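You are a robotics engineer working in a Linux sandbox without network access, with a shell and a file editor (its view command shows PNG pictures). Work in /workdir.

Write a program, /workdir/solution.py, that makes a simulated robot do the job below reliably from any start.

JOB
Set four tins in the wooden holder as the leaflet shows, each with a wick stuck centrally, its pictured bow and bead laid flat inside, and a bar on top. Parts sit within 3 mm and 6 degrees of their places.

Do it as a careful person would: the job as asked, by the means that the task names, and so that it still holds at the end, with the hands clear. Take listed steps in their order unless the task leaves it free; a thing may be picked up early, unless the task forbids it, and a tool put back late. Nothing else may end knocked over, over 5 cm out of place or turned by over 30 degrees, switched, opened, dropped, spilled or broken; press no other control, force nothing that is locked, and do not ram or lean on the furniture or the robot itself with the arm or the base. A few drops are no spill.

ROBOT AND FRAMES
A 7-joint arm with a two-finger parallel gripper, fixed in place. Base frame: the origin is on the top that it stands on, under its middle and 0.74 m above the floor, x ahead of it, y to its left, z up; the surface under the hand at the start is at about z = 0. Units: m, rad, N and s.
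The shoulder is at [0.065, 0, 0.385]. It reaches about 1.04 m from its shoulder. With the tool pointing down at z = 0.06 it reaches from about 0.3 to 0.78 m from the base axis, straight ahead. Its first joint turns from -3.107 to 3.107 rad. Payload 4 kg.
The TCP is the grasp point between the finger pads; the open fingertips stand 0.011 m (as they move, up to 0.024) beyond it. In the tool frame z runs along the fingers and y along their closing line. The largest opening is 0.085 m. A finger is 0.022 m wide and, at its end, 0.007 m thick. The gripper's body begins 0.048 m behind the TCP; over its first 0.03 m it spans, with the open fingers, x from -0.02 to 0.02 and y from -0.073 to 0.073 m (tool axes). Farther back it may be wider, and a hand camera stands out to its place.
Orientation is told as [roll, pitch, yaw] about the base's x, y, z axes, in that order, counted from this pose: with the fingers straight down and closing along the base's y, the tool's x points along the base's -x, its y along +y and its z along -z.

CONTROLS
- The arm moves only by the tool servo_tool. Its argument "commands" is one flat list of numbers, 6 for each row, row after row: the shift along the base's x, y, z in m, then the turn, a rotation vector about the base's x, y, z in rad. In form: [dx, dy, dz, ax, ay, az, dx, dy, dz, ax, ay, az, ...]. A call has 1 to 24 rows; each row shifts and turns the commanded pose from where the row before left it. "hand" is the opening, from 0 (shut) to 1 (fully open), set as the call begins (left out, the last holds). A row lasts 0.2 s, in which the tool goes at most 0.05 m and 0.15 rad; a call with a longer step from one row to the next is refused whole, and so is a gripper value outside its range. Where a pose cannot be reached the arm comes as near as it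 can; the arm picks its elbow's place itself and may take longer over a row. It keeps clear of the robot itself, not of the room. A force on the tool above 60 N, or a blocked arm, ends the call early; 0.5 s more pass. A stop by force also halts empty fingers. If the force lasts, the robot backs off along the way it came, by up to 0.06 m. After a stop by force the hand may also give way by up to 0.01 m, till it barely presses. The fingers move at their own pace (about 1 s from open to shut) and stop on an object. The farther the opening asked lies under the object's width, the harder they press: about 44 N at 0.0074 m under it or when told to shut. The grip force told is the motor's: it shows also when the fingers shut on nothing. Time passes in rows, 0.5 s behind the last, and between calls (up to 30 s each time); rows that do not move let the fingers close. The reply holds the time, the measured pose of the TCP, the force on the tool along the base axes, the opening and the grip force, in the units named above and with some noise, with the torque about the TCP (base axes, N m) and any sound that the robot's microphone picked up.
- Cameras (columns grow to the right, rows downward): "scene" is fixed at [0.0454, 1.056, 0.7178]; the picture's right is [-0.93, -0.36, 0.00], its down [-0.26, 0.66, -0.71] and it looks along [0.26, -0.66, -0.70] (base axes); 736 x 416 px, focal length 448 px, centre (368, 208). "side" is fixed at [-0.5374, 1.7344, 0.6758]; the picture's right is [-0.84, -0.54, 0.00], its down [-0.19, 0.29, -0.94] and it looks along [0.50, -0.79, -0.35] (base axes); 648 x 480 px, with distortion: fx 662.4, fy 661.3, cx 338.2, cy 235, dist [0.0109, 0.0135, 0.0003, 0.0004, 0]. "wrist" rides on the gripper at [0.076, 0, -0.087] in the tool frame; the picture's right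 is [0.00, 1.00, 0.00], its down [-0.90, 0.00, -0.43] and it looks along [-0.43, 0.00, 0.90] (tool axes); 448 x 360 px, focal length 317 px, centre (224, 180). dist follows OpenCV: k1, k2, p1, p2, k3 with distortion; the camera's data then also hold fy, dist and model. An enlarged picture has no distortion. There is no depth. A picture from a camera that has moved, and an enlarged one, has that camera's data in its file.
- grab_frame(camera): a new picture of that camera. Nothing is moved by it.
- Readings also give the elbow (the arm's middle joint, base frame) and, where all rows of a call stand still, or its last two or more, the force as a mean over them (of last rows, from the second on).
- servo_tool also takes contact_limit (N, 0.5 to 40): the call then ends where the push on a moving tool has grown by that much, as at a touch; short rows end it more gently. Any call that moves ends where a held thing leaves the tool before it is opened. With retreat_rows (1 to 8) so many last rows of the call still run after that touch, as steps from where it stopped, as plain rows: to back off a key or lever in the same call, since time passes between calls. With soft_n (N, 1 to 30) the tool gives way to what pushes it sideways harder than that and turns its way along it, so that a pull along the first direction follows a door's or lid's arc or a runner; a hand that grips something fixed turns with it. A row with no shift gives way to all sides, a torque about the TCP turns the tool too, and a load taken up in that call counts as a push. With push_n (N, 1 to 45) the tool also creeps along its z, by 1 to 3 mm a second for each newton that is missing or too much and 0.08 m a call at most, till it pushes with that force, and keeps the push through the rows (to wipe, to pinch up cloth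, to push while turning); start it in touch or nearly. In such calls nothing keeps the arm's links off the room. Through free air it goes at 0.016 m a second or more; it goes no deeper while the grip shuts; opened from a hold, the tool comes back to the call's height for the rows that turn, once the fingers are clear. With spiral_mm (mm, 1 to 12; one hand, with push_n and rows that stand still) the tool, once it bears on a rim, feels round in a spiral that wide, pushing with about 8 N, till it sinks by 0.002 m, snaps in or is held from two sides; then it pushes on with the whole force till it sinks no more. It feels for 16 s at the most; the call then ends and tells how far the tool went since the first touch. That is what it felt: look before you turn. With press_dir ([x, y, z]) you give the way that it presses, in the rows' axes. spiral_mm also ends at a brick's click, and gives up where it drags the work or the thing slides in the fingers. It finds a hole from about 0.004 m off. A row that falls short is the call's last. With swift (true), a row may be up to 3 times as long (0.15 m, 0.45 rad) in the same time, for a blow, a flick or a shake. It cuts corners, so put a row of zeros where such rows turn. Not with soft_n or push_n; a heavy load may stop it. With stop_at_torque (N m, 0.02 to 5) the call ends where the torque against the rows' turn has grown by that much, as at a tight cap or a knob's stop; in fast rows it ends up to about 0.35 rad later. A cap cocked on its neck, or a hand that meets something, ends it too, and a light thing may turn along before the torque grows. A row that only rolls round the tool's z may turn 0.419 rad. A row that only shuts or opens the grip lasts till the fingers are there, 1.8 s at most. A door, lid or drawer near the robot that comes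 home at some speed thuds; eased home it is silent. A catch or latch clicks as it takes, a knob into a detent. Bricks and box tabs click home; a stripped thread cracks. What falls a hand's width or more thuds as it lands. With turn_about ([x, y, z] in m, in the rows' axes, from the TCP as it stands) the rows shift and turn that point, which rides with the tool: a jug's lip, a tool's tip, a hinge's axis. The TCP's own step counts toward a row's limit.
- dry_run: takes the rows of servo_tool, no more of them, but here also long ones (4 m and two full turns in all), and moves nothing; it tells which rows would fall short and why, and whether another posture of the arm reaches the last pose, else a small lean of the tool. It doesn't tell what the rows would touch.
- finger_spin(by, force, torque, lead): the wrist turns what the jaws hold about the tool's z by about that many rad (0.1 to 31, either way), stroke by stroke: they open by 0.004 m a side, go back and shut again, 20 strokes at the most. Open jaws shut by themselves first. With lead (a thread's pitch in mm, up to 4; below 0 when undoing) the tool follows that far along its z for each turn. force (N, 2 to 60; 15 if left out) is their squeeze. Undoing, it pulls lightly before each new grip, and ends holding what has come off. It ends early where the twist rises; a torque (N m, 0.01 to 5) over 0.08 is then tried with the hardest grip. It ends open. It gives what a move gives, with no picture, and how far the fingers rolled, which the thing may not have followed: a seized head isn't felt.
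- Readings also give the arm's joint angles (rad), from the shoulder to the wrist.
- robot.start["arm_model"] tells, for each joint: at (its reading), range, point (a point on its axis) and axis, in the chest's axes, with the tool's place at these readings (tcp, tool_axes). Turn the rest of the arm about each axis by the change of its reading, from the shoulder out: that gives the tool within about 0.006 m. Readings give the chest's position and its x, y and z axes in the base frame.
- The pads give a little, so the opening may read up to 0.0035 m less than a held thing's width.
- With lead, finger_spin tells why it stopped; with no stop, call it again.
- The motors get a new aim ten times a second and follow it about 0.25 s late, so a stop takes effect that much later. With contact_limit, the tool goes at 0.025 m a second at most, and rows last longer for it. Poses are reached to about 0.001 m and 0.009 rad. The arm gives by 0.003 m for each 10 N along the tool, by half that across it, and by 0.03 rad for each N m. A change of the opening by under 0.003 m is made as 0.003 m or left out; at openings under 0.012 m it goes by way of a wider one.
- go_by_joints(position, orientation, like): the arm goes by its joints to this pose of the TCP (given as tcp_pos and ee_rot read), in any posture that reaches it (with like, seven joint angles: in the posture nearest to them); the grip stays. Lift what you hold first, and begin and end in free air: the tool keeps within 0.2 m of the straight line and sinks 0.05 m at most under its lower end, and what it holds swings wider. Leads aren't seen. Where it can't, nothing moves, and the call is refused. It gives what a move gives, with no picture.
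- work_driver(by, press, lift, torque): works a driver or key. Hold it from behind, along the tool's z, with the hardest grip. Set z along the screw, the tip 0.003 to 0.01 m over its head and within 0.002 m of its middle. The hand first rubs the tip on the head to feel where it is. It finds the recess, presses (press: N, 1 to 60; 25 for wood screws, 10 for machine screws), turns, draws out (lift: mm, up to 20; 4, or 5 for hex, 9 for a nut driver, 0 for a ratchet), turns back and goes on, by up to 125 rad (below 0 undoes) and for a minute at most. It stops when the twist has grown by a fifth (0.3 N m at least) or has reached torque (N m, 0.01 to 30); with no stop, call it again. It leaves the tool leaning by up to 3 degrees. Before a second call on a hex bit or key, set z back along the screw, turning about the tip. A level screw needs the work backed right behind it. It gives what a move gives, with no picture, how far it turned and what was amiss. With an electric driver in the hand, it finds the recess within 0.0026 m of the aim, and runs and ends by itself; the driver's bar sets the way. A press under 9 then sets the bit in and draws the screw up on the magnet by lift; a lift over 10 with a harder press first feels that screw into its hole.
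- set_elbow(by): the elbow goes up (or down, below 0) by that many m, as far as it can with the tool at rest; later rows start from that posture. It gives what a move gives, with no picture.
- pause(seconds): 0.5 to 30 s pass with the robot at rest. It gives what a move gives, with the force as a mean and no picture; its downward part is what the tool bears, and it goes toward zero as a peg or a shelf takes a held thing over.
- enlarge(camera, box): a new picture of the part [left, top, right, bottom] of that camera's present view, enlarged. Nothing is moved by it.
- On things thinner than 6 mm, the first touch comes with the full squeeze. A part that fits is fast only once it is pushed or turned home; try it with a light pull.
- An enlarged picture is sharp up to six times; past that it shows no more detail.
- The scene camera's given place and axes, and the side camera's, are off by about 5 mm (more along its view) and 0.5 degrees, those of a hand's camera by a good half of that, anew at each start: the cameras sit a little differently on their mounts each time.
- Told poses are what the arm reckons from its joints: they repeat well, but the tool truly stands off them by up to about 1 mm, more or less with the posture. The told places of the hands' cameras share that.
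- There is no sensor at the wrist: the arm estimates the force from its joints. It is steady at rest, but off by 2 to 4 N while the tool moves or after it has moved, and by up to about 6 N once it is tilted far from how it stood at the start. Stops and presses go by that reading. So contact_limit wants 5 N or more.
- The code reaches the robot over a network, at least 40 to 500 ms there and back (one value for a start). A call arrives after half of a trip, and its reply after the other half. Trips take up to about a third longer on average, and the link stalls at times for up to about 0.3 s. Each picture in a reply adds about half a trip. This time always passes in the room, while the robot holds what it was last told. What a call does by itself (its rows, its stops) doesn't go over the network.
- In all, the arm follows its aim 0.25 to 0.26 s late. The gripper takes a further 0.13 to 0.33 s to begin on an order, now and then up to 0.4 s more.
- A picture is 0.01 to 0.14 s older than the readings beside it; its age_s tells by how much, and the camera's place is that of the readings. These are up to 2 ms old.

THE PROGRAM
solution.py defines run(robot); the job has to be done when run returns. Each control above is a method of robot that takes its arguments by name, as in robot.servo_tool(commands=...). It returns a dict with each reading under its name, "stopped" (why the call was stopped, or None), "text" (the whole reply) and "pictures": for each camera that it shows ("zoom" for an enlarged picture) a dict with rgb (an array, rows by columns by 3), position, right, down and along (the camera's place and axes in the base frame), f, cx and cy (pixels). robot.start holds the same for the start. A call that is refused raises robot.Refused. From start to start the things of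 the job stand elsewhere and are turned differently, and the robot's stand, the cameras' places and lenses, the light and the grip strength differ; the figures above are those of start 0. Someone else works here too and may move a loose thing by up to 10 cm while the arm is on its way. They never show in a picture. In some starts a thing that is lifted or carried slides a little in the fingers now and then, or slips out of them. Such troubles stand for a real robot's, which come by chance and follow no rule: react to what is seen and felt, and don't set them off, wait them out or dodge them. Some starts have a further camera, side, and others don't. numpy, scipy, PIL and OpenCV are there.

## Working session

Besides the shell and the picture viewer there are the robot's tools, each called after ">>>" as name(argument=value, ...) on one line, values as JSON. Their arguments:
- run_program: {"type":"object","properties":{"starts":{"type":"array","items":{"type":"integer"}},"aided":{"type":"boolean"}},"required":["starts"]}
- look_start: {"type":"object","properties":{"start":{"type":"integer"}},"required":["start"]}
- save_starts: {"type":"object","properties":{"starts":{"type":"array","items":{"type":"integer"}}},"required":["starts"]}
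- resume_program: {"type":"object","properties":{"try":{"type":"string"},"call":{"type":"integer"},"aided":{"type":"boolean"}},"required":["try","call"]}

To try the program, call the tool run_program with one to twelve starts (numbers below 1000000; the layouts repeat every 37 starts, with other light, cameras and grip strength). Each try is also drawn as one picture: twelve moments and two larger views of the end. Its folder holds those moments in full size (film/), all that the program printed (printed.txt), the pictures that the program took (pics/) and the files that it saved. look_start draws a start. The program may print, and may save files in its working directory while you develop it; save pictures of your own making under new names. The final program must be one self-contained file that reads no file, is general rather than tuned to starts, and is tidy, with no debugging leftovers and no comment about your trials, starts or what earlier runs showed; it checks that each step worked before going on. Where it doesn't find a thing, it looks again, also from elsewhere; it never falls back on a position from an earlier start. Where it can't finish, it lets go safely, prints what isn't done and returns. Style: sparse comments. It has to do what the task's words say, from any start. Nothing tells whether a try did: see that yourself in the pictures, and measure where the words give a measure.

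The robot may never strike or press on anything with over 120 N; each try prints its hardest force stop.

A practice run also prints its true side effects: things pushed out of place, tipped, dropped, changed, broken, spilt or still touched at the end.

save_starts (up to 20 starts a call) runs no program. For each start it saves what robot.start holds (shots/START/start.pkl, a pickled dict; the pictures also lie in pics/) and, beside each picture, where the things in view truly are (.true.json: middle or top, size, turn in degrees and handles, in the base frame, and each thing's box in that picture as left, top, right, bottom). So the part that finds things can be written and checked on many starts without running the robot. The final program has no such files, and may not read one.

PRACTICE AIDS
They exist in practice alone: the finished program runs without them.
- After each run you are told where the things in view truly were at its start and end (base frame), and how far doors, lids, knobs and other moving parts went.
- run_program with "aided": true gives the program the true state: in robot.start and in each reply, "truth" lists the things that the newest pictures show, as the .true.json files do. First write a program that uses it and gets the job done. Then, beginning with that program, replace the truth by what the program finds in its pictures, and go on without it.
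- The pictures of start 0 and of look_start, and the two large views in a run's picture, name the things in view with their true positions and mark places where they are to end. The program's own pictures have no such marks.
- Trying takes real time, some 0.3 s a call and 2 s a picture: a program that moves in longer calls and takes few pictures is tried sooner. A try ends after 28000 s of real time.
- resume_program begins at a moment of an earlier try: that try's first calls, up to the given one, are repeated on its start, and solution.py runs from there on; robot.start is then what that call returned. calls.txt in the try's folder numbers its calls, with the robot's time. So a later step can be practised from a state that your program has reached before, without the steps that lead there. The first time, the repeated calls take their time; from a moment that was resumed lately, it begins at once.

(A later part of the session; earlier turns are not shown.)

>>> run_program(starts=[20,21,22,23,24,25])

```text
start 20: the program ran to its end; ended at 4284 s after 2889 calls; force stops 0; side effects: none; picture: runs/101_start20/film.png
truly, at the start (base frame, m): unwicked tin middle [0.033, 0.407, 0.013], turned -24.0 degrees; tabbed wick middle [0.381, 0.337, 0.027], turned -8.0 degrees; puffy black bow middle [0.251, 0.297, 0.008], turned -80.0 degrees; large yellow bead middle [0.209, 0.251, 0.011], turned -90.0 degrees; wick bar middle [0.39, 0.648, 0.006], turned 32.0 degrees; unwicked tin middle [0.435, 0.742, 0.013], turned 1.0 degrees; tabbed wick middle [0.166, 0.185, 0.007], turned 0.0 degrees; puffy red bow middle [0.167, 0.297, 0.008], turned -105.0 degrees; large green bead middle [0.293, 0.251, 0.011], turned -90.0 degrees; wick bar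 middle [0.361, 0.763, 0.006], turned -108.0 degrees; unwicked tin middle [0.039, 0.532, 0.013], turned 101.0 degrees; tabbed wick middle [0.288, 0.178, 0.033], turned -94.0 degrees; puffy blue bow middle [0.293, 0.297, 0.008], turned -90.0 degrees; large pink bead middle [0.167, 0.251, 0.011], turned -90.0 degrees; wick bar middle [0.251, 0.706, 0.006], turned -113.0 degrees; unwicked tin middle [0.026, 0.677, 0.013], turned -77.0 degrees
truly, at the end (base frame, m): unwicked tin middle [0.282, 0.407, 0.019], turned -51.0 degrees; tabbed wick middle [0.189, 0.494, 0.035], turned 27.0 degrees; puffy black bow middle [0.294, 0.494, 0.013], turned -88.0 degrees; large yellow bead middle [0.194, 0.238, 0.011], turned -173.0 degrees; wick bar middle [0.39, 0.648, 0.006], turned 32.0 degrees; unwicked tin middle [0.19, 0.407, 0.019], turned -90.0 degrees; tabbed wick middle [0.188, 0.407, 0.035], turned 94.0 degrees; puffy red bow middle [0.294, 0.407, 0.013], turned -90.0 degrees; large green bead middle [0.28, 0.236, 0.011], turned 169.0 degrees; wick bar middle [0.361, 0.763, 0.006], turned -108.0 degrees; unwicked tin middle [0.19, 0.493, 0.019], turned 77.0 degrees; tabbed wick middle [0.28, 0.493, 0.035], turned -50.0 degrees; puffy blue bow middle [0.2, 0.49, 0.015], turned -107.0 degrees; large pink bead middle [0.076, 0.491, 0.007], turned 78.0 degrees; wick bar middle [0.251, 0.706, 0.006], turned -113.0 degrees; unwicked tin middle [0.281, 0.493, 0.019], turned -107.0 degrees
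wick 4: a wick is out of reach
wick 4: a wick is out of reach
wick 4: a wick is out of reach
wick 4: a wick is out of reach
wick 4: a wick is out of reach
wick 4: a wick is out of reach
bow 2: no bow was found
Stopping: dev time limit
Not done: bow 1, bead 1, bead 2, bead 3, bead 4, bar 1, bar 2, bar 3, bar 4
real 2065

start 21: the program ran to its end; ended at 4928 s after 3069 calls; force stops 0; side effects: none; picture: runs/101_start21/film.png
truly, at the start (base frame, m): unwicked tin middle [0.303, 0.697, 0.013], turned -4.0 degrees; tabbed wick middle [0.405, 0.229, 0.027], turned 125.0 degrees; puffy black bow middle [0.301, 0.297, 0.008], turned -80.0 degrees; large yellow bead middle [0.259, 0.251, 0.011], turned -90.0 degrees; wick bar middle [0.436, 0.445, 0.006], turned 101.0 degrees; unwicked tin middle [0.11, 0.697, 0.013], turned -157.0 degrees; tabbed wick middle [0.175, 0.388, 0.027], turned -167.0 degrees; puffy red bow middle [0.217, 0.297, 0.008], turned -105.0 degrees; large green bead middle [0.343, 0.251, 0.011], turned -90.0 degrees; wick bar middle [0.231, 0.785, 0.006], turned 106.0 degrees; unwicked tin middle [0.41, 0.637, 0.013], turned 41.0 degrees; tabbed wick middle [0.171, 0.316, 0.027], turned 75.0 degrees; puffy blue bow middle [0.343, 0.297, 0.008], turned -90.0 degrees; large pink bead middle [0.217, 0.251, 0.011], turned -90.0 degrees; wick bar middle [0.134, 0.584, 0.006], turned 50.0 degrees; unwicked tin middle [0.207, 0.678, 0.013], turned 5.0 degrees
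truly, at the end (base frame, m): unwicked tin middle [0.239, 0.407, 0.019], turned 0.0 degrees; tabbed wick middle [0.238, 0.493, 0.035], turned -175.0 degrees; puffy black bow middle [0.344, 0.494, 0.013], turned -88.0 degrees; large yellow bead middle [0.318, 0.494, 0.016], turned -169.0 degrees; wick bar middle [0.436, 0.445, 0.006], turned 101.0 degrees; unwicked tin middle [0.332, 0.494, 0.019], turned 177.0 degrees; tabbed wick middle [0.237, 0.406, 0.035], turned -149.0 degrees; puffy red bow middle [0.343, 0.408, 0.013], turned -85.0 degrees; large green bead middle [0.318, 0.407, 0.016], turned -108.0 degrees; wick bar middle [0.231, 0.785, 0.006], turned 106.0 degrees; unwicked tin middle [0.331, 0.407, 0.019], turned 68.0 degrees; tabbed wick middle [0.329, 0.405, 0.035], turned 114.0 degrees; puffy blue bow middle [0.252, 0.493, 0.013], turned -91.0 degrees; large pink bead middle [0.226, 0.493, 0.016], turned -151.0 degrees; wick bar middle [0.134, 0.584, 0.006], turned 50.0 degrees; unwicked tin middle [0.239, 0.493, 0.019], turned 4.0 degrees
Stopping: dev time limit
Not done: wick 3, bow 4, bead 4, bar 1, bar 2, bar 3, bar 4
real 2012

start 22: the program ran to its end; ended at 2014 s after 1573 calls; force stops 0; side effects: none; picture: runs/101_start22/film.png
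truly, at the start (base frame, m): unwicked tin middle [0.615, 0.221, 0.013], turned -36.0 degrees; tabbed wick middle [0.542, -0.035, 0.027], turned -130.0 degrees; puffy black bow middle [0.431, -0.01, 0.008], turned -123.0 degrees; large yellow bead middle [0.369, -0.014, 0.011], turned -134.0 degrees; wick bar middle [0.886, 0.195, 0.006], turned -57.0 degrees; unwicked tin middle [0.637, 0.312, 0.013], turned -138.0 degrees; tabbed wick middle [0.638, 0.007, 0.027], turned -65.0 degrees; puffy red bow middle [0.37, 0.048, 0.008], turned -148.0 degrees; large green bead middle [0.43, -0.072, 0.011], turned -134.0 degrees; wick bar middle [0.756, 0.19, 0.006], turned -43.0 degrees; unwicked tin middle [0.685, 0.387, 0.013], turned -164.0 degrees; tabbed wick middle [0.414, -0.203, 0.027], turned 89.0 degrees; puffy blue bow middle [0.462, -0.039, 0.008], turned -133.0 degrees; large pink bead middle [0.338, 0.015, 0.011], turned -134.0 degrees; wick bar middle [0.789, 0.233, 0.006], turned 132.0 degrees; unwicked tin middle [0.414, 0.382, 0.013], turned 22.0 degrees
truly, at the end (base frame, m): unwicked tin middle [0.523, 0.053, 0.019], turned -49.0 degrees; tabbed wick middle [0.582, 0.116, 0.035], turned -84.0 degrees; puffy black bow middle [0.592, 0.105, 0.013], turned -136.0 degrees; large yellow bead middle [0.572, 0.123, 0.016], turned -177.0 degrees; wick bar middle [0.458, 0.12, 0.035], turned 45.0 degrees; unwicked tin middle [0.518, 0.179, 0.019], turned -154.0 degrees; tabbed wick middle [0.517, 0.18, 0.035], turned -20.0 degrees; puffy red bow middle [0.531, 0.044, 0.013], turned -135.0 degrees; large green bead middle [0.513, 0.063, 0.016], turned -150.0 degrees; wick bar middle [0.583, 0.115, 0.035], turned 45.0 degrees; unwicked tin middle [0.458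, 0.119, 0.019], turned -180.0 degrees; tabbed wick middle [0.457, 0.121, 0.035], turned 160.0 degrees; puffy blue bow middle [0.526, 0.17, 0.013], turned -133.0 degrees; large pink bead middle [0.508, 0.189, 0.016], turned 167.0 degrees; wick bar middle [0.523, 0.054, 0.035], turned 46.0 degrees; unwicked tin middle [0.583, 0.114, 0.019], turned -7.0 degrees
Not done: bow 4
real 940

start 23: the program ran to its end; ended at 1925 s after 1659 calls; force stops 0; side effects: none; picture: runs/101_start23/film.png
truly, at the start (base frame, m): unwicked tin middle [0.165, 0.664, 0.013], turned 166.0 degrees; tabbed wick middle [0.358, 0.27, 0.027], turned -44.0 degrees; puffy black bow middle [0.251, 0.347, 0.008], turned -80.0 degrees; large yellow bead middle [0.209, 0.301, 0.011], turned -90.0 degrees; wick bar middle [0.481, 0.777, 0.006], turned 25.0 degrees; unwicked tin middle [0.06, 0.549, 0.013], turned -39.0 degrees; tabbed wick middle [0.221, 0.41, 0.016], turned 17.0 degrees; puffy red bow middle [0.167, 0.347, 0.008], turned -105.0 degrees; large green bead middle [0.293, 0.301, 0.011], turned -90.0 degrees; wick bar middle [0.273, 0.656, 0.006], turned -117.0 degrees; unwicked tin middle [0.078, 0.46, 0.013], turned -84.0 degrees; tabbed wick middle [0.4, 0.408, 0.027], turned -83.0 degrees; puffy blue bow middle [0.293, 0.347, 0.008], turned -90.0 degrees; large pink bead middle [0.167, 0.301, 0.011], turned -90.0 degrees; wick bar middle [0.382, 0.524, 0.006], turned 169.0 degrees; unwicked tin middle [0.035, 0.704, 0.013], turned -64.0 degrees
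truly, at the end (base frame, m): unwicked tin middle [0.19, 0.457, 0.019], turned 166.0 degrees; tabbed wick middle [0.28, 0.544, 0.035], turned 117.0 degrees; puffy black bow middle [0.251, 0.347, 0.008], turned -80.0 degrees; large yellow bead middle [0.209, 0.301, 0.011], turned -90.0 degrees; wick bar middle [0.481, 0.777, 0.006], turned 25.0 degrees; unwicked tin middle [0.19, 0.543, 0.019], turned -52.0 degrees; tabbed wick middle [0.221, 0.41, 0.016], turned 17.0 degrees; puffy red bow middle [0.167, 0.347, 0.008], turned -105.0 degrees; large green bead middle [0.293, 0.301, 0.011], turned -90.0 degrees; wick bar middle [0.273, 0.656, 0.006], turned -117.0 degrees; unwicked tin middle [0.281, 0.458, 0.019], turned -114.0 degrees; tabbed wick middle [0.188, 0.543, 0.035], turned -19.0 degrees; puffy blue bow middle [0.293, 0.347, 0.008], turned -90.0 degrees; large pink bead middle [0.167, 0.301, 0.011], turned -90.0 degrees; wick bar middle [0.382, 0.524, 0.006], turned 169.0 degrees; unwicked tin middle [0.282, 0.543, 0.019], turned -83.0 degrees
wick 1: the arm was stopped: stopped in row 15: the held thing left the tool; the commanded pose is now the measured one
wick 4: a wick is not where it was
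wick 4: a wick is not where it was
wick 4: no wick was found
wick 4: no wick was found
wick 4: no wick was found
wick 4: no wick was found
wick 4: no wick was found
wick 4: no wick was found
wick 4: no wick was found
Stopping: wick 4 could not be put in
Not done: wick 4, bow 1, bow 2, bow 3, bow 4, bead 1, bead 2, bead 3, bead 4, bar 1, bar 2, bar 3, bar 4
real 1314

start 24: the program ran to its end; ended at 4433 s after 3249 calls; force stops 0; side effects: none; picture: runs/101_start24/film.png
truly, at the start (base frame, m): unwicked tin middle [0.491, 0.415, 0.013], turned 83.0 degrees; tabbed wick middle [0.501, -0.026, 0.027], turned 79.0 degrees; puffy black bow middle [0.494, 0.138, 0.008], turned -125.0 degrees; large yellow bead middle [0.431, 0.136, 0.011], turned -135.0 degrees; wick bar middle [0.816, 0.255, 0.006], turned 88.0 degrees; unwicked tin middle [0.813, 0.467, 0.013], turned 128.0 degrees; tabbed wick middle [0.598, 0.204, 0.033], turned -135.0 degrees; puffy red bow middle [0.434, 0.197, 0.008], turned -150.0 degrees; large green bead middle [0.491, 0.076, 0.011], turned -135.0 degrees; wick bar middle [0.794, 0.344, 0.006], turned -133.0 degrees; unwicked tin middle [0.749, 0.199, 0.013], turned 110.0 degrees; tabbed wick middle [0.523, 0.169, 0.027], turned -61.0 degrees; puffy blue bow middle [0.524, 0.108, 0.008], turned -135.0 degrees; large pink bead middle [0.402, 0.165, 0.011], turned -135.0 degrees; wick bar middle [0.705, 0.399, 0.006], turned 90.0 degrees; unwicked tin middle [0.642, 0.124, 0.013], turned -169.0 degrees
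truly, at the end (base frame, m): unwicked tin middle [0.589, 0.32, 0.019], turned 64.0 degrees; tabbed wick middle [0.652, 0.256, 0.035], turned -163.0 degrees; puffy black bow middle [0.375, 0.335, 0.004], turned -112.0 degrees; large yellow bead middle [0.479, 0.37, 0.007], turned -60.0 degrees; wick bar middle [0.816, 0.255, 0.006], turned 88.0 degrees; unwicked tin middle [0.529, 0.259, 0.019], turned -129.0 degrees; tabbed wick middle [0.528, 0.261, 0.035], turned -109.0 degrees; puffy red bow middle [0.602, 0.186, 0.013], turned -135.0 degrees; large green bead middle [0.491, 0.076, 0.011], turned -135.0 degrees; wick bar middle [0.794, 0.344, 0.006], turned -133.0 degrees; unwicked tin middle [0.654, 0.255, 0.019], turned 140.0 degrees; tabbed wick middle [0.593, 0.196, 0.035], turned -22.0 degrees; puffy blue bow middle [0.598, 0.311, 0.013], turned -135.0 degrees; large pink bead middle [0.58, 0.33, 0.016], turned 143.0 degrees; wick bar middle [0.705, 0.399, 0.006], turned 90.0 degrees; unwicked tin middle [0.594, 0.194, 0.019], turned -134.0 degrees
wick 4: the wick is not in its place
wick 4: the arm was stopped: stopped in row 3: the held thing left the tool; the commanded pose is now the measured one
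bow 2: the arm was stopped: stopped in row 3: the held thing left the tool; the commanded pose is now the measured one
bow 2: a bead is not where it was
Stopping: dev time limit
Not done: bow 2, bead 2, bead 3, bead 4, bar 1, bar 2, bar 3, bar 4
real 2026

start 25: the program ran to its end; ended at 4414 s after 3447 calls; force stops 0; side effects: none; picture: runs/101_start25/film.png
truly, at the start (base frame, m): unwicked tin middle [0.043, 0.737, 0.013], turned -157.0 degrees; tabbed wick middle [0.339, 0.408, 0.027], turned 94.0 degrees; puffy black bow middle [0.251, 0.347, 0.008], turned -80.0 degrees; large yellow bead middle [0.209, 0.301, 0.011], turned -90.0 degrees; wick bar middle [0.286, 0.723, 0.006], turned 103.0 degrees; unwicked tin middle [0.217, 0.837, 0.013], turned -19.0 degrees; tabbed wick middle [0.066, 0.387, 0.027], turned 147.0 degrees; puffy red bow middle [0.167, 0.347, 0.008], turned -105.0 degrees; large green bead middle [0.293, 0.301, 0.011], turned -90.0 degrees; wick bar middle [0.397, 0.48, 0.006], turned 69.0 degrees; unwicked tin middle [0.357, 0.671, 0.013], turned 144.0 degrees; tabbed wick middle [0.393, 0.252, 0.027], turned 22.0 degrees; puffy blue bow middle [0.293, 0.347, 0.008], turned -90.0 degrees; large pink bead middle [0.167, 0.301, 0.011], turned -90.0 degrees; wick bar middle [0.107, 0.643, 0.006], turned 93.0 degrees; unwicked tin middle [0.003, 0.615, 0.013], turned -48.0 degrees
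truly, at the end (base frame, m): unwicked tin middle [0.282, 0.544, 0.019], turned 180.0 degrees; tabbed wick middle [0.188, 0.543, 0.035], turned 115.0 degrees; puffy black bow middle [0.294, 0.545, 0.013], turned -90.0 degrees; large yellow bead middle [0.075, 0.52, 0.007], turned -67.0 degrees; wick bar middle [0.286, 0.723, 0.006], turned 103.0 degrees; unwicked tin middle [0.19, 0.457, 0.019], turned -23.0 degrees; tabbed wick middle [0.28, 0.457, 0.035], turned -162.0 degrees; puffy red bow middle [0.293, 0.456, 0.013], turned -90.0 degrees; large green bead middle [0.293, 0.301, 0.011], turned -90.0 degrees; wick bar middle [0.397, 0.48, 0.006], turned 69.0 degrees; unwicked tin middle [0.282, 0.456, 0.019], turned 161.0 degrees; tabbed wick middle [0.188, 0.457, 0.035], turned 73.0 degrees; puffy blue bow middle [0.202, 0.543, 0.013], turned -92.0 degrees; large pink bead middle [0.176, 0.542, 0.016], turned -163.0 degrees; wick bar middle [0.107, 0.643, 0.006], turned 93.0 degrees; unwicked tin middle [0.19, 0.543, 0.019], turned -68.0 degrees
wick 2: the wick is not in its place
Stopping: dev time limit
Not done: wick 2, bow 2, bead 2, bead 3, bead 4, bar 1, bar 2, bar 3, bar 4
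real 2003
```

```bash
cd /workdir; SKIP='glide|feel|look #|took|STOP|mount' ./cl 101 21 0 99999 170 | grep -v "^ bar\|^ bead\|^ bow\|^ tin\|PLAN . tin" | cut -c1-150 | head -150
```

```text
158s STOCK 126 
 wick [ 146.65 -271.1 0. ] yaw 0.0 ax [-0. 0.01 1. ] sc 0.97 
 wick [-111.16 -62.07 0. ] yaw 0.0 ax [0. 0. 1.] sc 0.95 
 wick [-115.16 -133.96 0. ] yaw 0.0 ax [-0. -0. 1.] sc 0.95 
 wick [ 118.65 -221.02 0. ] yaw 0.0 ax [-0. 0.01 1. ] sc 0.95 
255s I #3 0 | tin [0.5 0.19] m0.18
292s I #7 1 | tin [ 0.11 -0.45] m0.16
332s I #11 2 | tin [ 0.76 -0.11] m0.25
372s I #15 3 | tin [ 0.59 -0.29] m0.22
372s PLAN 0 wick [ 118.64 -220.99 0. ] yaw 0.0 ax [-0. 0.01 1. ] sc 0.95 cost 0.0 twist -0.06 w 0.018
417s lifts True
427s I #23 0 | tin [0.58 0.07] m0.19 | wick [-1.08 -0.13] m0.56
427s W centre 0 
448s I #27 0 | tin [0.01 0.03] m0.01 | wick [-1.64 -0.13] m0.55
448s PLAN 1 wick [ 146.65 -271.07 0. ] yaw 0.0 ax [-0. 0.01 1. ] sc 0.97 cost 0.0 twist 0.08 w 0.018
501s lifts True
511s I #35 1 | tin [ 0.17 -0.31] m0.12 | wick [-1.73 0.52] m0.69
511s PLAN 2 wick [-115.18 -133.95 0. ] yaw 0.0 ax [-0. -0. 1.] sc 0.95 cost 0.0 twist 0.07 w 0.018
594s lifts True
604s I #47 2 | tin [0.73 0.03] m0.25 | wick [-0.88 0.54] m0.56
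604s W centre 2 
626s I #51 2 | tin [-0.28 -0.23] m0.12 | wick [-1.9 0.31] m0.64
626s PLAN 3 wick [-111.18 -62.06 0. ] yaw 0.0 ax [0. 0. 1.] sc 0.95 cost 0.0 twist 0.03 w 0.018
670s lifts True
680s I #59 3 | tin [ 0.34 -0.34] m0.16 | wick [-1.2 -0.18] m0.52
680s PLAN 0 bow [ 56.93 -153.01 4. ] yaw 0.3 sc 0.85 cost 0.0 twist -0.82 w 0.032
724s I #64 0 | tin [ 0.04 -0.19] m0.07 | wick [-1.53 -0.31] m0.52 | bow [11.56 -0.15] -4.8 m1.19
724s W push 0 7.8
748s I #67 0 | tin [ 0.07 -0.14] m0.05 | wick [-1.5 -0.28] m0.52 | bow [11.6 -0.11] -5.0 m1.20
748s W push 0 7.55
769s I #70 0 | tin [ 0.13 -0.04] m0.04 | wick [-1.42 -0.17] m0.52 | bow [11.65 -0.01] -5.0 m1.21
769s W push 0 7.33
792s I #73 0 | tin [ 0.03 -0.13] m0.04 | wick [-2.32 -0.2 ] m0.78 | bow [11.57 -0.09] -4.9 m0.86
792s W drag 0 
819s I #75 0 | tin [-0.38 0.07] m0.13 | wick [-2.61 -0.14] m0.87 | bow [11.05 0.79] m0.85
819s W press_again 0 
854s lifts True 0.004
863s I #80 0 | tin [-0.32 -0.08] m0.11 | wick [-2.43 -0.36] m0.82 | bow [11.21 0.69] 0.6 m0.88
863s PLAN 1 bow [ 15.05 -153.14 4. ] yaw 10.1 sc 0.82 cost 0.0 twist -0.73 w 0.032
902s I #85 1 | tin [ 0.3 -0.28] m0.14 | wick [-1.56 0.77] m0.71 | bow [10.95 0.18] -0.9 m0.91
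902s PLAN 2 bow [ -69.23 -153.01 4. ] yaw -15.0 sc 0.86 cost 0.0 twist -1.37 w 0.032
940s I #90 2 | tin [-0. -0.6] m0.20 | wick [-1.61 0.05] m0.58 | bow [10.94 -0.47] -1.9 m0.94
940s PLAN 3 bow [ -27.3 -153.03 4. ] yaw 20.4 sc 0.85 cost 0.0 twist -0.64 w 0.032
982s I #95 3 | tin [ 0.26 -0.73] m0.26 | wick [-1.14 -0.53] m0.47 | bow [10.79 -1.39] 0.6 m0.95
982s PLAN 0 bead [ -69.13 -198.91 4. ] yaw -114.4 sc 0.89 cost 0.0 twist 0.03 w 0.022
1029s I #100 0 | tin [-0.56 -0.11] m0.19 | wick [-2.73 -0.24] m0.91 | bow [11.12 0.06] -1.0 m0.89 | bead [-14.38 0.27] m0.60
1029s PLAN 1 bead [ -27.29 -198.92 4. ] yaw -126.2 sc 0.82 cost 0.0 twist -0.11 w 0.022
1087s I #105 1 | tin [-0.23 -0.51] m0.19 | wick [-2.18 0.44] m0.74 | bow [11.56 -0.89] 0.4 m0.93 | bead [-15.26 -6.12] minf
1087s W withdraw 1 ('bead',)
1087s PLAN None bead [30.74 36.88 8. ] yaw 0.0 sc 0.91 cost 0.0 direct False lean [ 1. -4. 0.] twist -0.75 w 0.0172
1129s parked
1134s I #108 1 | tin [-0.7 -0.58] m0.30 | wick [-2.8 0.22] m0.94 | bow [10.7 0.26] 3.9 m0.86
1134s W centre 1 
1176s I #113 1 | tin [ 0.15 -0.25] m0.10 | wick [-1.94 0.55] m0.75 | bow [11.65 0.49] 3.1 m0.90
1195s W examined bead [-161.51 20.41 0. ] yaw 60.0 sc 0.93 flat False [0. 0. 1.] 
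1216s W roll True [-2.33 4.67 0. ] 
1231s W examined bead [-163.98 24.33 0. ] yaw 60.0 sc 0.92 flat False [0. 0. 1.] 
1231s W stood True 
1231s PLAN 1 bead [-163.98 24.33 0. ] yaw 60.0 sc 0.92 cost 0.0 twist 0.13 w 0.022
1300s I #124 1 | tin [-0.17 0.64] m0.22 | wick [-2.12 1.56] m0.88 | bow [11.41 0.94] 1.6 m0.87 | bead [-14.07 1.22] m0.64
1300s PLAN 2 bead [ 56.98 -199.13 4. ] yaw 140.3 sc 0.84 cost 0.0 twist -0.2 w 0.022
1348s I #129 2 | tin [ 0.21 -0.59] m0.21 | wick [-1.45 -0.03] m0.58 | bow [11.74 -1.28] 0.5 m1.00 | bead [-12.18 -5.21] minf
1348s W withdraw 2 ('bead',)
1348s PLAN None bead [ 33.82 -48.21 8. ] yaw 0.0 sc 0.93 cost 0.0 direct False lean [ 1. -4. 0.] twist -0.66 w 0.0172
1379s parked
1384s I #132 2 | tin [-0.34 0.51] m0.21 | wick [-2.01 1.04] m0.75 | bow [11.25 0.32] 1.5 m0.87
1408s W examined bead [-160.76 -39.67 0. ] yaw 60.0 sc 0.94 flat False [0. 0. 1.] 
1425s W roll True [-4.92 1.3 0. ] 
1443s W examined bead [-165.51 -38.77 0. ] yaw 60.0 sc 0.94 flat False [0. 0. 1.] 
1443s W stood True 
1443s PLAN 2 bead [-165.51 -38.77 0. ] yaw 60.0 sc 0.94 cost 0.0 twist -0.11 w 0.022
1511s I #143 2 | tin [-0.29 0.43] m0.17 | wick [-1.94 0.96] m0.72 | bow [11.85 1.28] 1.4 m1.06 | bead [-13.21 0.64] m0.30
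1511s W withdraw 2 ('bead',)
1511s PLAN None bead [ 32.79 -42.36 8. ] yaw 0.0 sc 0.93 cost 0.0 direct False lean [-0. -4. 0.] twist -1.05 w 0.0172
1544s parked
1550s I #146 2 | tin [-0.45 0.42] m0.20 | wick [-2.08 0.95] m0.76 | bow [11.64 1.26] 1.3 m1.05
1550s W drag 2 
1578s I #148 2 | tin [-0.62 0.01] m0.21 | wick [-2.28 0.57] m0.78 | bow [10.89 -0.17] -0.6 m0.84
1578s W press_again 2 
1614s lifts False 0.004
1626s I #153 2 | tin [-0.64 0.21] m0.22 | wick [-2.38 0.56] m0.81 | bow [11.14 0.08] -0.8 m0.92
1626s W press_again 2 
1676s lifts True 0.004
1687s I #158 2 | tin [-0.7 -0.15] m0.24 | wick [-2.52 0.23] m0.84 | bow [11.06 -0.3 ] -0.9 m0.91
1709s W examined bead [-160.61 -19.81 0. ] yaw 90.0 sc 0.94 flat False [0. 0. 1.] 
1709s W stood True 
1709s PLAN 2 bead [-160.61 -19.81 0. ] yaw 90.0 sc 0.94 cost 0.0 twist -0.11 w 0.022
1757s I #166 2 | tin [-0.66 -0.08] m0.22 | wick [-2.38 0.44] m0.81 | bow [10.84 0.3 ] -0.7 m0.85 | bead [-16.58 -1.62] minf
1757s W withdraw 2 ('bead',)
1757s PLAN None bead [ 29.42 -44.62 8. ] yaw 0.0 sc 0.93 cost 0.0 direct False lean [ 0. -4. 0.] twist -0.94 w 0.0172
1792s parked
1797s I #169 2 | tin [-0.82 -0.51] m0.32 | wick [-2.5 0.14] m0.84 | bow [10.53 -1.79] -5.4 m0.90
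1797s W centre 2 
1838s I #175 2 | tin [-0.04 -0.38] m0.13 | wick [-1.66 0.34] m0.59 | bow [12.08 -1.61] -6.2 m1.14
1838s W drag 2 
1867s I #177 2 | tin [-0.73 0.41] m0.28 | wick [-2.38 1.09] m0.87 | bow [10.76 0.35] -0.3 m0.84
1867s W press_again 2 
1903s lifts False 0.004
1915s I #182 2 | tin [-0.74 -0.26] m0.26 | wick [-2.36 0.43] m0.80 | bow [10.79 -0.38] -0.6 m0.85
1915s W press_again 2 
1968s lifts True 0.004
1978s I #187 2 | tin [-0.71 0.1 ] m0.24 | wick [-2.28 0.85] m0.81 | bow [10.85 -0.16] -1.2 m0.86
2015s W examined bead [-155.49 -25.24 0. ] yaw 90.0 sc 0.93 flat False [0. 0. 1.] 
2038s W roll True [-4.67 7. 0. ] 
2053s W examined bead [-160.49 -17.4 0. ] yaw 90.0 sc 0.94 flat False [0. 0. 1.] 
2053s W stood True 
2053s PLAN 2 bead [-160.49 -17.4 0. ] yaw 90.0 sc 0.94 cost 0.0 twist -0.11 w 0.022
2103s I #201 2 | tin [-0.37 0.35] m0.17 | wick [-1.91 1.14] m0.74 | bow [13.03 -0.2 ] -3.7 m1.43 | bead [-14. -2.22] minf
2103s W withdraw 2 ('bead',)
2103s PLAN None bead [ 32. -45.22 8. ] yaw 0.0 sc 0.93 cost 0.0 direct False lean [ 1. -4. 0.] twist -0.84 w 0.0172
2136s parked
2142s I #204 2 | tin [-0.75 -0.24] m0.26 | wick [-2.32 0.51] m0.79 | bow [12.57 -1.01] -3.8 m1.42
2142s W centre 2 
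2162s I #208 2 | tin [ 0.12 -0.36] m0.13 | wick [-1.44 0.45] m0.58 | bow [13.4 -1.11] -3.9 m1.46
2162s W drag 2 
2191s I #210 2 | tin [-0.44 -0.36] m0.19 | wick [-2.02 0.44] m0.69 | bow [11.08 0.13] -0.0 m0.87
2191s W press_again 2 
2238s lifts False 0.004
2250s I #215 2 | tin [-0.45 -0.32] m0.19 | wick [-2. 0.56] m0.69 | bow [11.14 0.05] -0.7 m0.87
2250s W press_again 2 
2294s lifts False 0.004
2301s W withdraw 2 ('wick', 'bow')
2307s I #220 2 LITTER | tin [-0.52 -0.49] m0.24
2307s PLAN 2 wick [ 44.21 -41.98 8. ] yaw 0.0 ax [0. 0. 1.] sc 1.00 cost 0.0 twist 0.06 w 0.018
2360s lifts True
2370s I #230 2 LITTER | tin [-0.19 0.37] m0.14 | wick [-1.65 0.57] m0.58
2370s W tip_out 2 
2370s PLAN None tin [ 45.81 -42.63 6. ] yaw 0.0 sc 1.00 cost 0.0 direct False lean [ 0. 38. -0.] twist -0.72 w 0.072
2392s W withdraw 2 ('tin', 'wick', 'bow', 'bead', 'bar')
2524s STOCK 1099 
2547s I #232 2 | tin [-0.75 0.12] m0.25 | wick [-2.22 0.31] m0.75
2547s W press_again 2 
2587s lifts True 0.004
2597s I #237 2 | tin [-0.54 0.26] m0.20 | wick [-2.31 0.11] m0.77
2619s W examined bow [-226.76 -89.1 0. ] yaw -124.1 sc 0.88 flat False [0. 0. 1.] 
2619s PLAN None bow [-226.76 -89.1 0. ] yaw -124.1 sc 0.88 cost -1.5 direct False rights True lean [-30. 20. 0.] twist -0.4 w 0.032
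2659s parked
2697s W examined bow [-214.48 -74.98 0. ] yaw -144.2 sc 0.89 flat True [0. 0. 1.] 
2697s PLAN 2 bow [-214.48 -74.98 0. ] yaw -144.2 sc 0.89 cost 0.0 twist -0.9 w 0.032
2750s I #251 2 | tin [-0.26 0.12] m0.10 | wick [-2.17 -0.16] m0.73 | bow [11.11 0.16] 1.1 m0.80
2770s W examined bead [-160.57 -20.73 0. ] yaw -132.3 sc 0.94 flat False [0. 0. 1.] 
2791s W roll True [-3.63 2.07 0. ] 
2810s W examined bead [-165.05 -18.58 0. ] yaw -132.3 sc 0.94 flat False [0. 0. 1.] 
2810s W stood True 
2810s PLAN 2 bead [-165.05 -18.58 0. ] yaw -132.3 sc 0.94 cost 0.0 twist -0.12 w 0.022
2866s I #262 2 | tin [ 0.44 -0.19] m0.16 | wick [-1.41 -0.46] m0.62 | bow [11.89 -0.6 ] 0.3 m0.97 | bead [-10.57 8.62] minf
2866s W withdraw 2 ('bead',)
2866s PLAN None bead [ 35.43 -34.38 8. ] yaw 0.0 sc 0.94 cost 0.0 direct False lean [-2. -3. 0.] twist -1.71 w 0.0172
2903s parked
2908s I #265 2 | tin [-0.69 -0.41] m0.27 | wick [-2.63 -0.74] m0.91 | bow [10.7 -1.06] 0.3 m0.84
```

```bash
cd /workdir && cat stats.py | head -50; cat exp/swing.py; grep -n " 7.5 " runs/101_start21/trace.txt | head -3
```

```text
import re,glob,numpy as np,collections,sys
np.set_printoptions(suppress=True,precision=2,linewidth=200)
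def parse(l):
    P={}
    for m in re.finditer(r'\| (\w+) \[\s*(\S+)\s+(\S+?)\s*\] (\S+) m(\S+) s(\S+)( t\d+)?',l):
        P[m[1]]=np.array([float(m[2]),float(m[3]),float(m[4]),float(m[5]),int(m[7][2:]) if m[7] else -1])
    return P
def events(runs):
    for f in sorted(sum([glob.glob(f'runs/{r}_start*/log.txt') for r in runs],[])):
        last={};acts=[]
        for l in open(f):
            m=re.search(r'PLAN (\S+) (\w+)',l)
            if m: acts.append(m[2] if m[1]!='None' else 'park')
            m=re.search(r' W (\w+)',l)
            if m: acts.append(m[1])
            if 'lifts' in l: acts.append('L'+l.split()[-1][0])
            if l.startswith('!!'): acts.append('!!')
            m=re.search(r'INSPECT #\d+ (\d)',l)
            if m:
                P=parse(l);k=int(m[1]); yield f.split('/')[1],l.split()[0],k,acts,last.get(k,{}),P; last[k]=P;acts=[]
def trace(f):
    T=[]
    for l in open(f):
        m=re.match(r'(\d+) (\d+)s (\w+) (\d+) \[(.*?)\] -> \[(.*?)\] \[(.*?)\] q \[(.*?)\] F \[(.*?)\] (\S+)(.*)',l)
        if m: T.append(dict(n=int(m[1]),t=int(m[2]),rows=int(m[4]),cmd=np.array(m[5].split(),float),p=np.array(m[6].split(),float),r=np.array(m[7].split(),float),F=np.array(m[9].split(),float),gap=float(m[10]),stop=m[11]))
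    return T
def experiment(job, log):
    job.world.palette.holder=job.holder
    arm=job.arm
    tin=min(job.world.of('tin'),key=lambda t:abs(apart(t.foot,SHOULDER)-0.45))
    job.take(job.world.of('bead',placed=False),None)
    axes=tool_axes(heading(tin.foot-SHOULDER)); x,y=axes[:,0],axes[:,1]
    z=tin.foot[2]+TIN_FLOOR+0.0008+job.grip.pose.p[2]-job.held.foot[2]
    job.travel(Pose(at_height(tin.foot,z+0.06),axes)); job.update(tin,job.look_at(tin))
    job.approach(Pose(at_height(tin.foot,z),axes),-UP,0.0); job.held=None
    arm.open_to(0.022); arm.shift(-0.003*UP); z=arm.pose.p[2]
    res={}
    for n in range(54):
        mode=n%3
        arm.open_to(0.0105); arm.shift(0.0015*UP); g=arm.gap
        if g<0.0125: print('lost bead'); break
        arm.shift(((tin.foot-arm.pose.p)@x)*x+((tin.foot-arm.pose.p)@y+0.0075)*y,0.001); p=arm.pose.p
        arm.shift(-0.0031*y,0.001); s=(p-arm.pose.p)@y
        job.update(tin,job.look_at(tin)); was=tin.foot; rel=(p-was)@y; arm.rest(1); t=arm.reply['clock']
        if mode==0: arm.open_to(g+0.004)
        elif mode==1: arm.send([[*(0.0012*x),0,0,0],[*(-0.0012*x),0,0,0]],hand=(g+0.004)/FULL_GAP)
        else: arm.open_to(g+0.005)
        t=arm.reply['clock']-t; a=arm.gap; arm.rest(2)
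        job.update(tin,job.look_at(tin)); d=(tin.foot-was)@y
        res.setdefault(mode,[]).append(f"r{rel*1e3:.1f} s{s*1e3:.1f} {a*1e3:.1f}>{arm.gap*1e3:.1f}/{t:.1f}s:{d*1000:.1f}")
        arm.shift((z-arm.pose.p[2])*UP)
    for m in res: print(m,' | '.join(res[m]))
    arm.shift(0.05*UP)
497:677 1020s servo 4 [ 0.5 -0.   7.5  0.   0.   0. ] -> [233.4 492.2  46.8] [  -2.   -1. 3125.] q [ 1.12  0.99 -0.18  1.58  0.27  0.59 -1.46] F [ 0.  1. -1.] 0.0188 
532:718 1078s servo 4 [ 0.5 -0.   7.5  0.   0.   0. ] -> [325.9 491.   46. ] [   -3.     5. -3107.] q [ 0.94  1.05 -0.25  1.43  0.35  0.7  -1.29] F [ 0. -0. -1.] 0.0176 
645:852 1289s servo 4 [ 0.5 -0.   7.5  0.   0.   0. ] -> [326.8 493.4  46.1] [    7.    -2. -3124.] q [ 1.18  1.04  0.19  1.42 -0.25  0.71 -0.87] F [ 1.  1. -0.] 0.0184 
```

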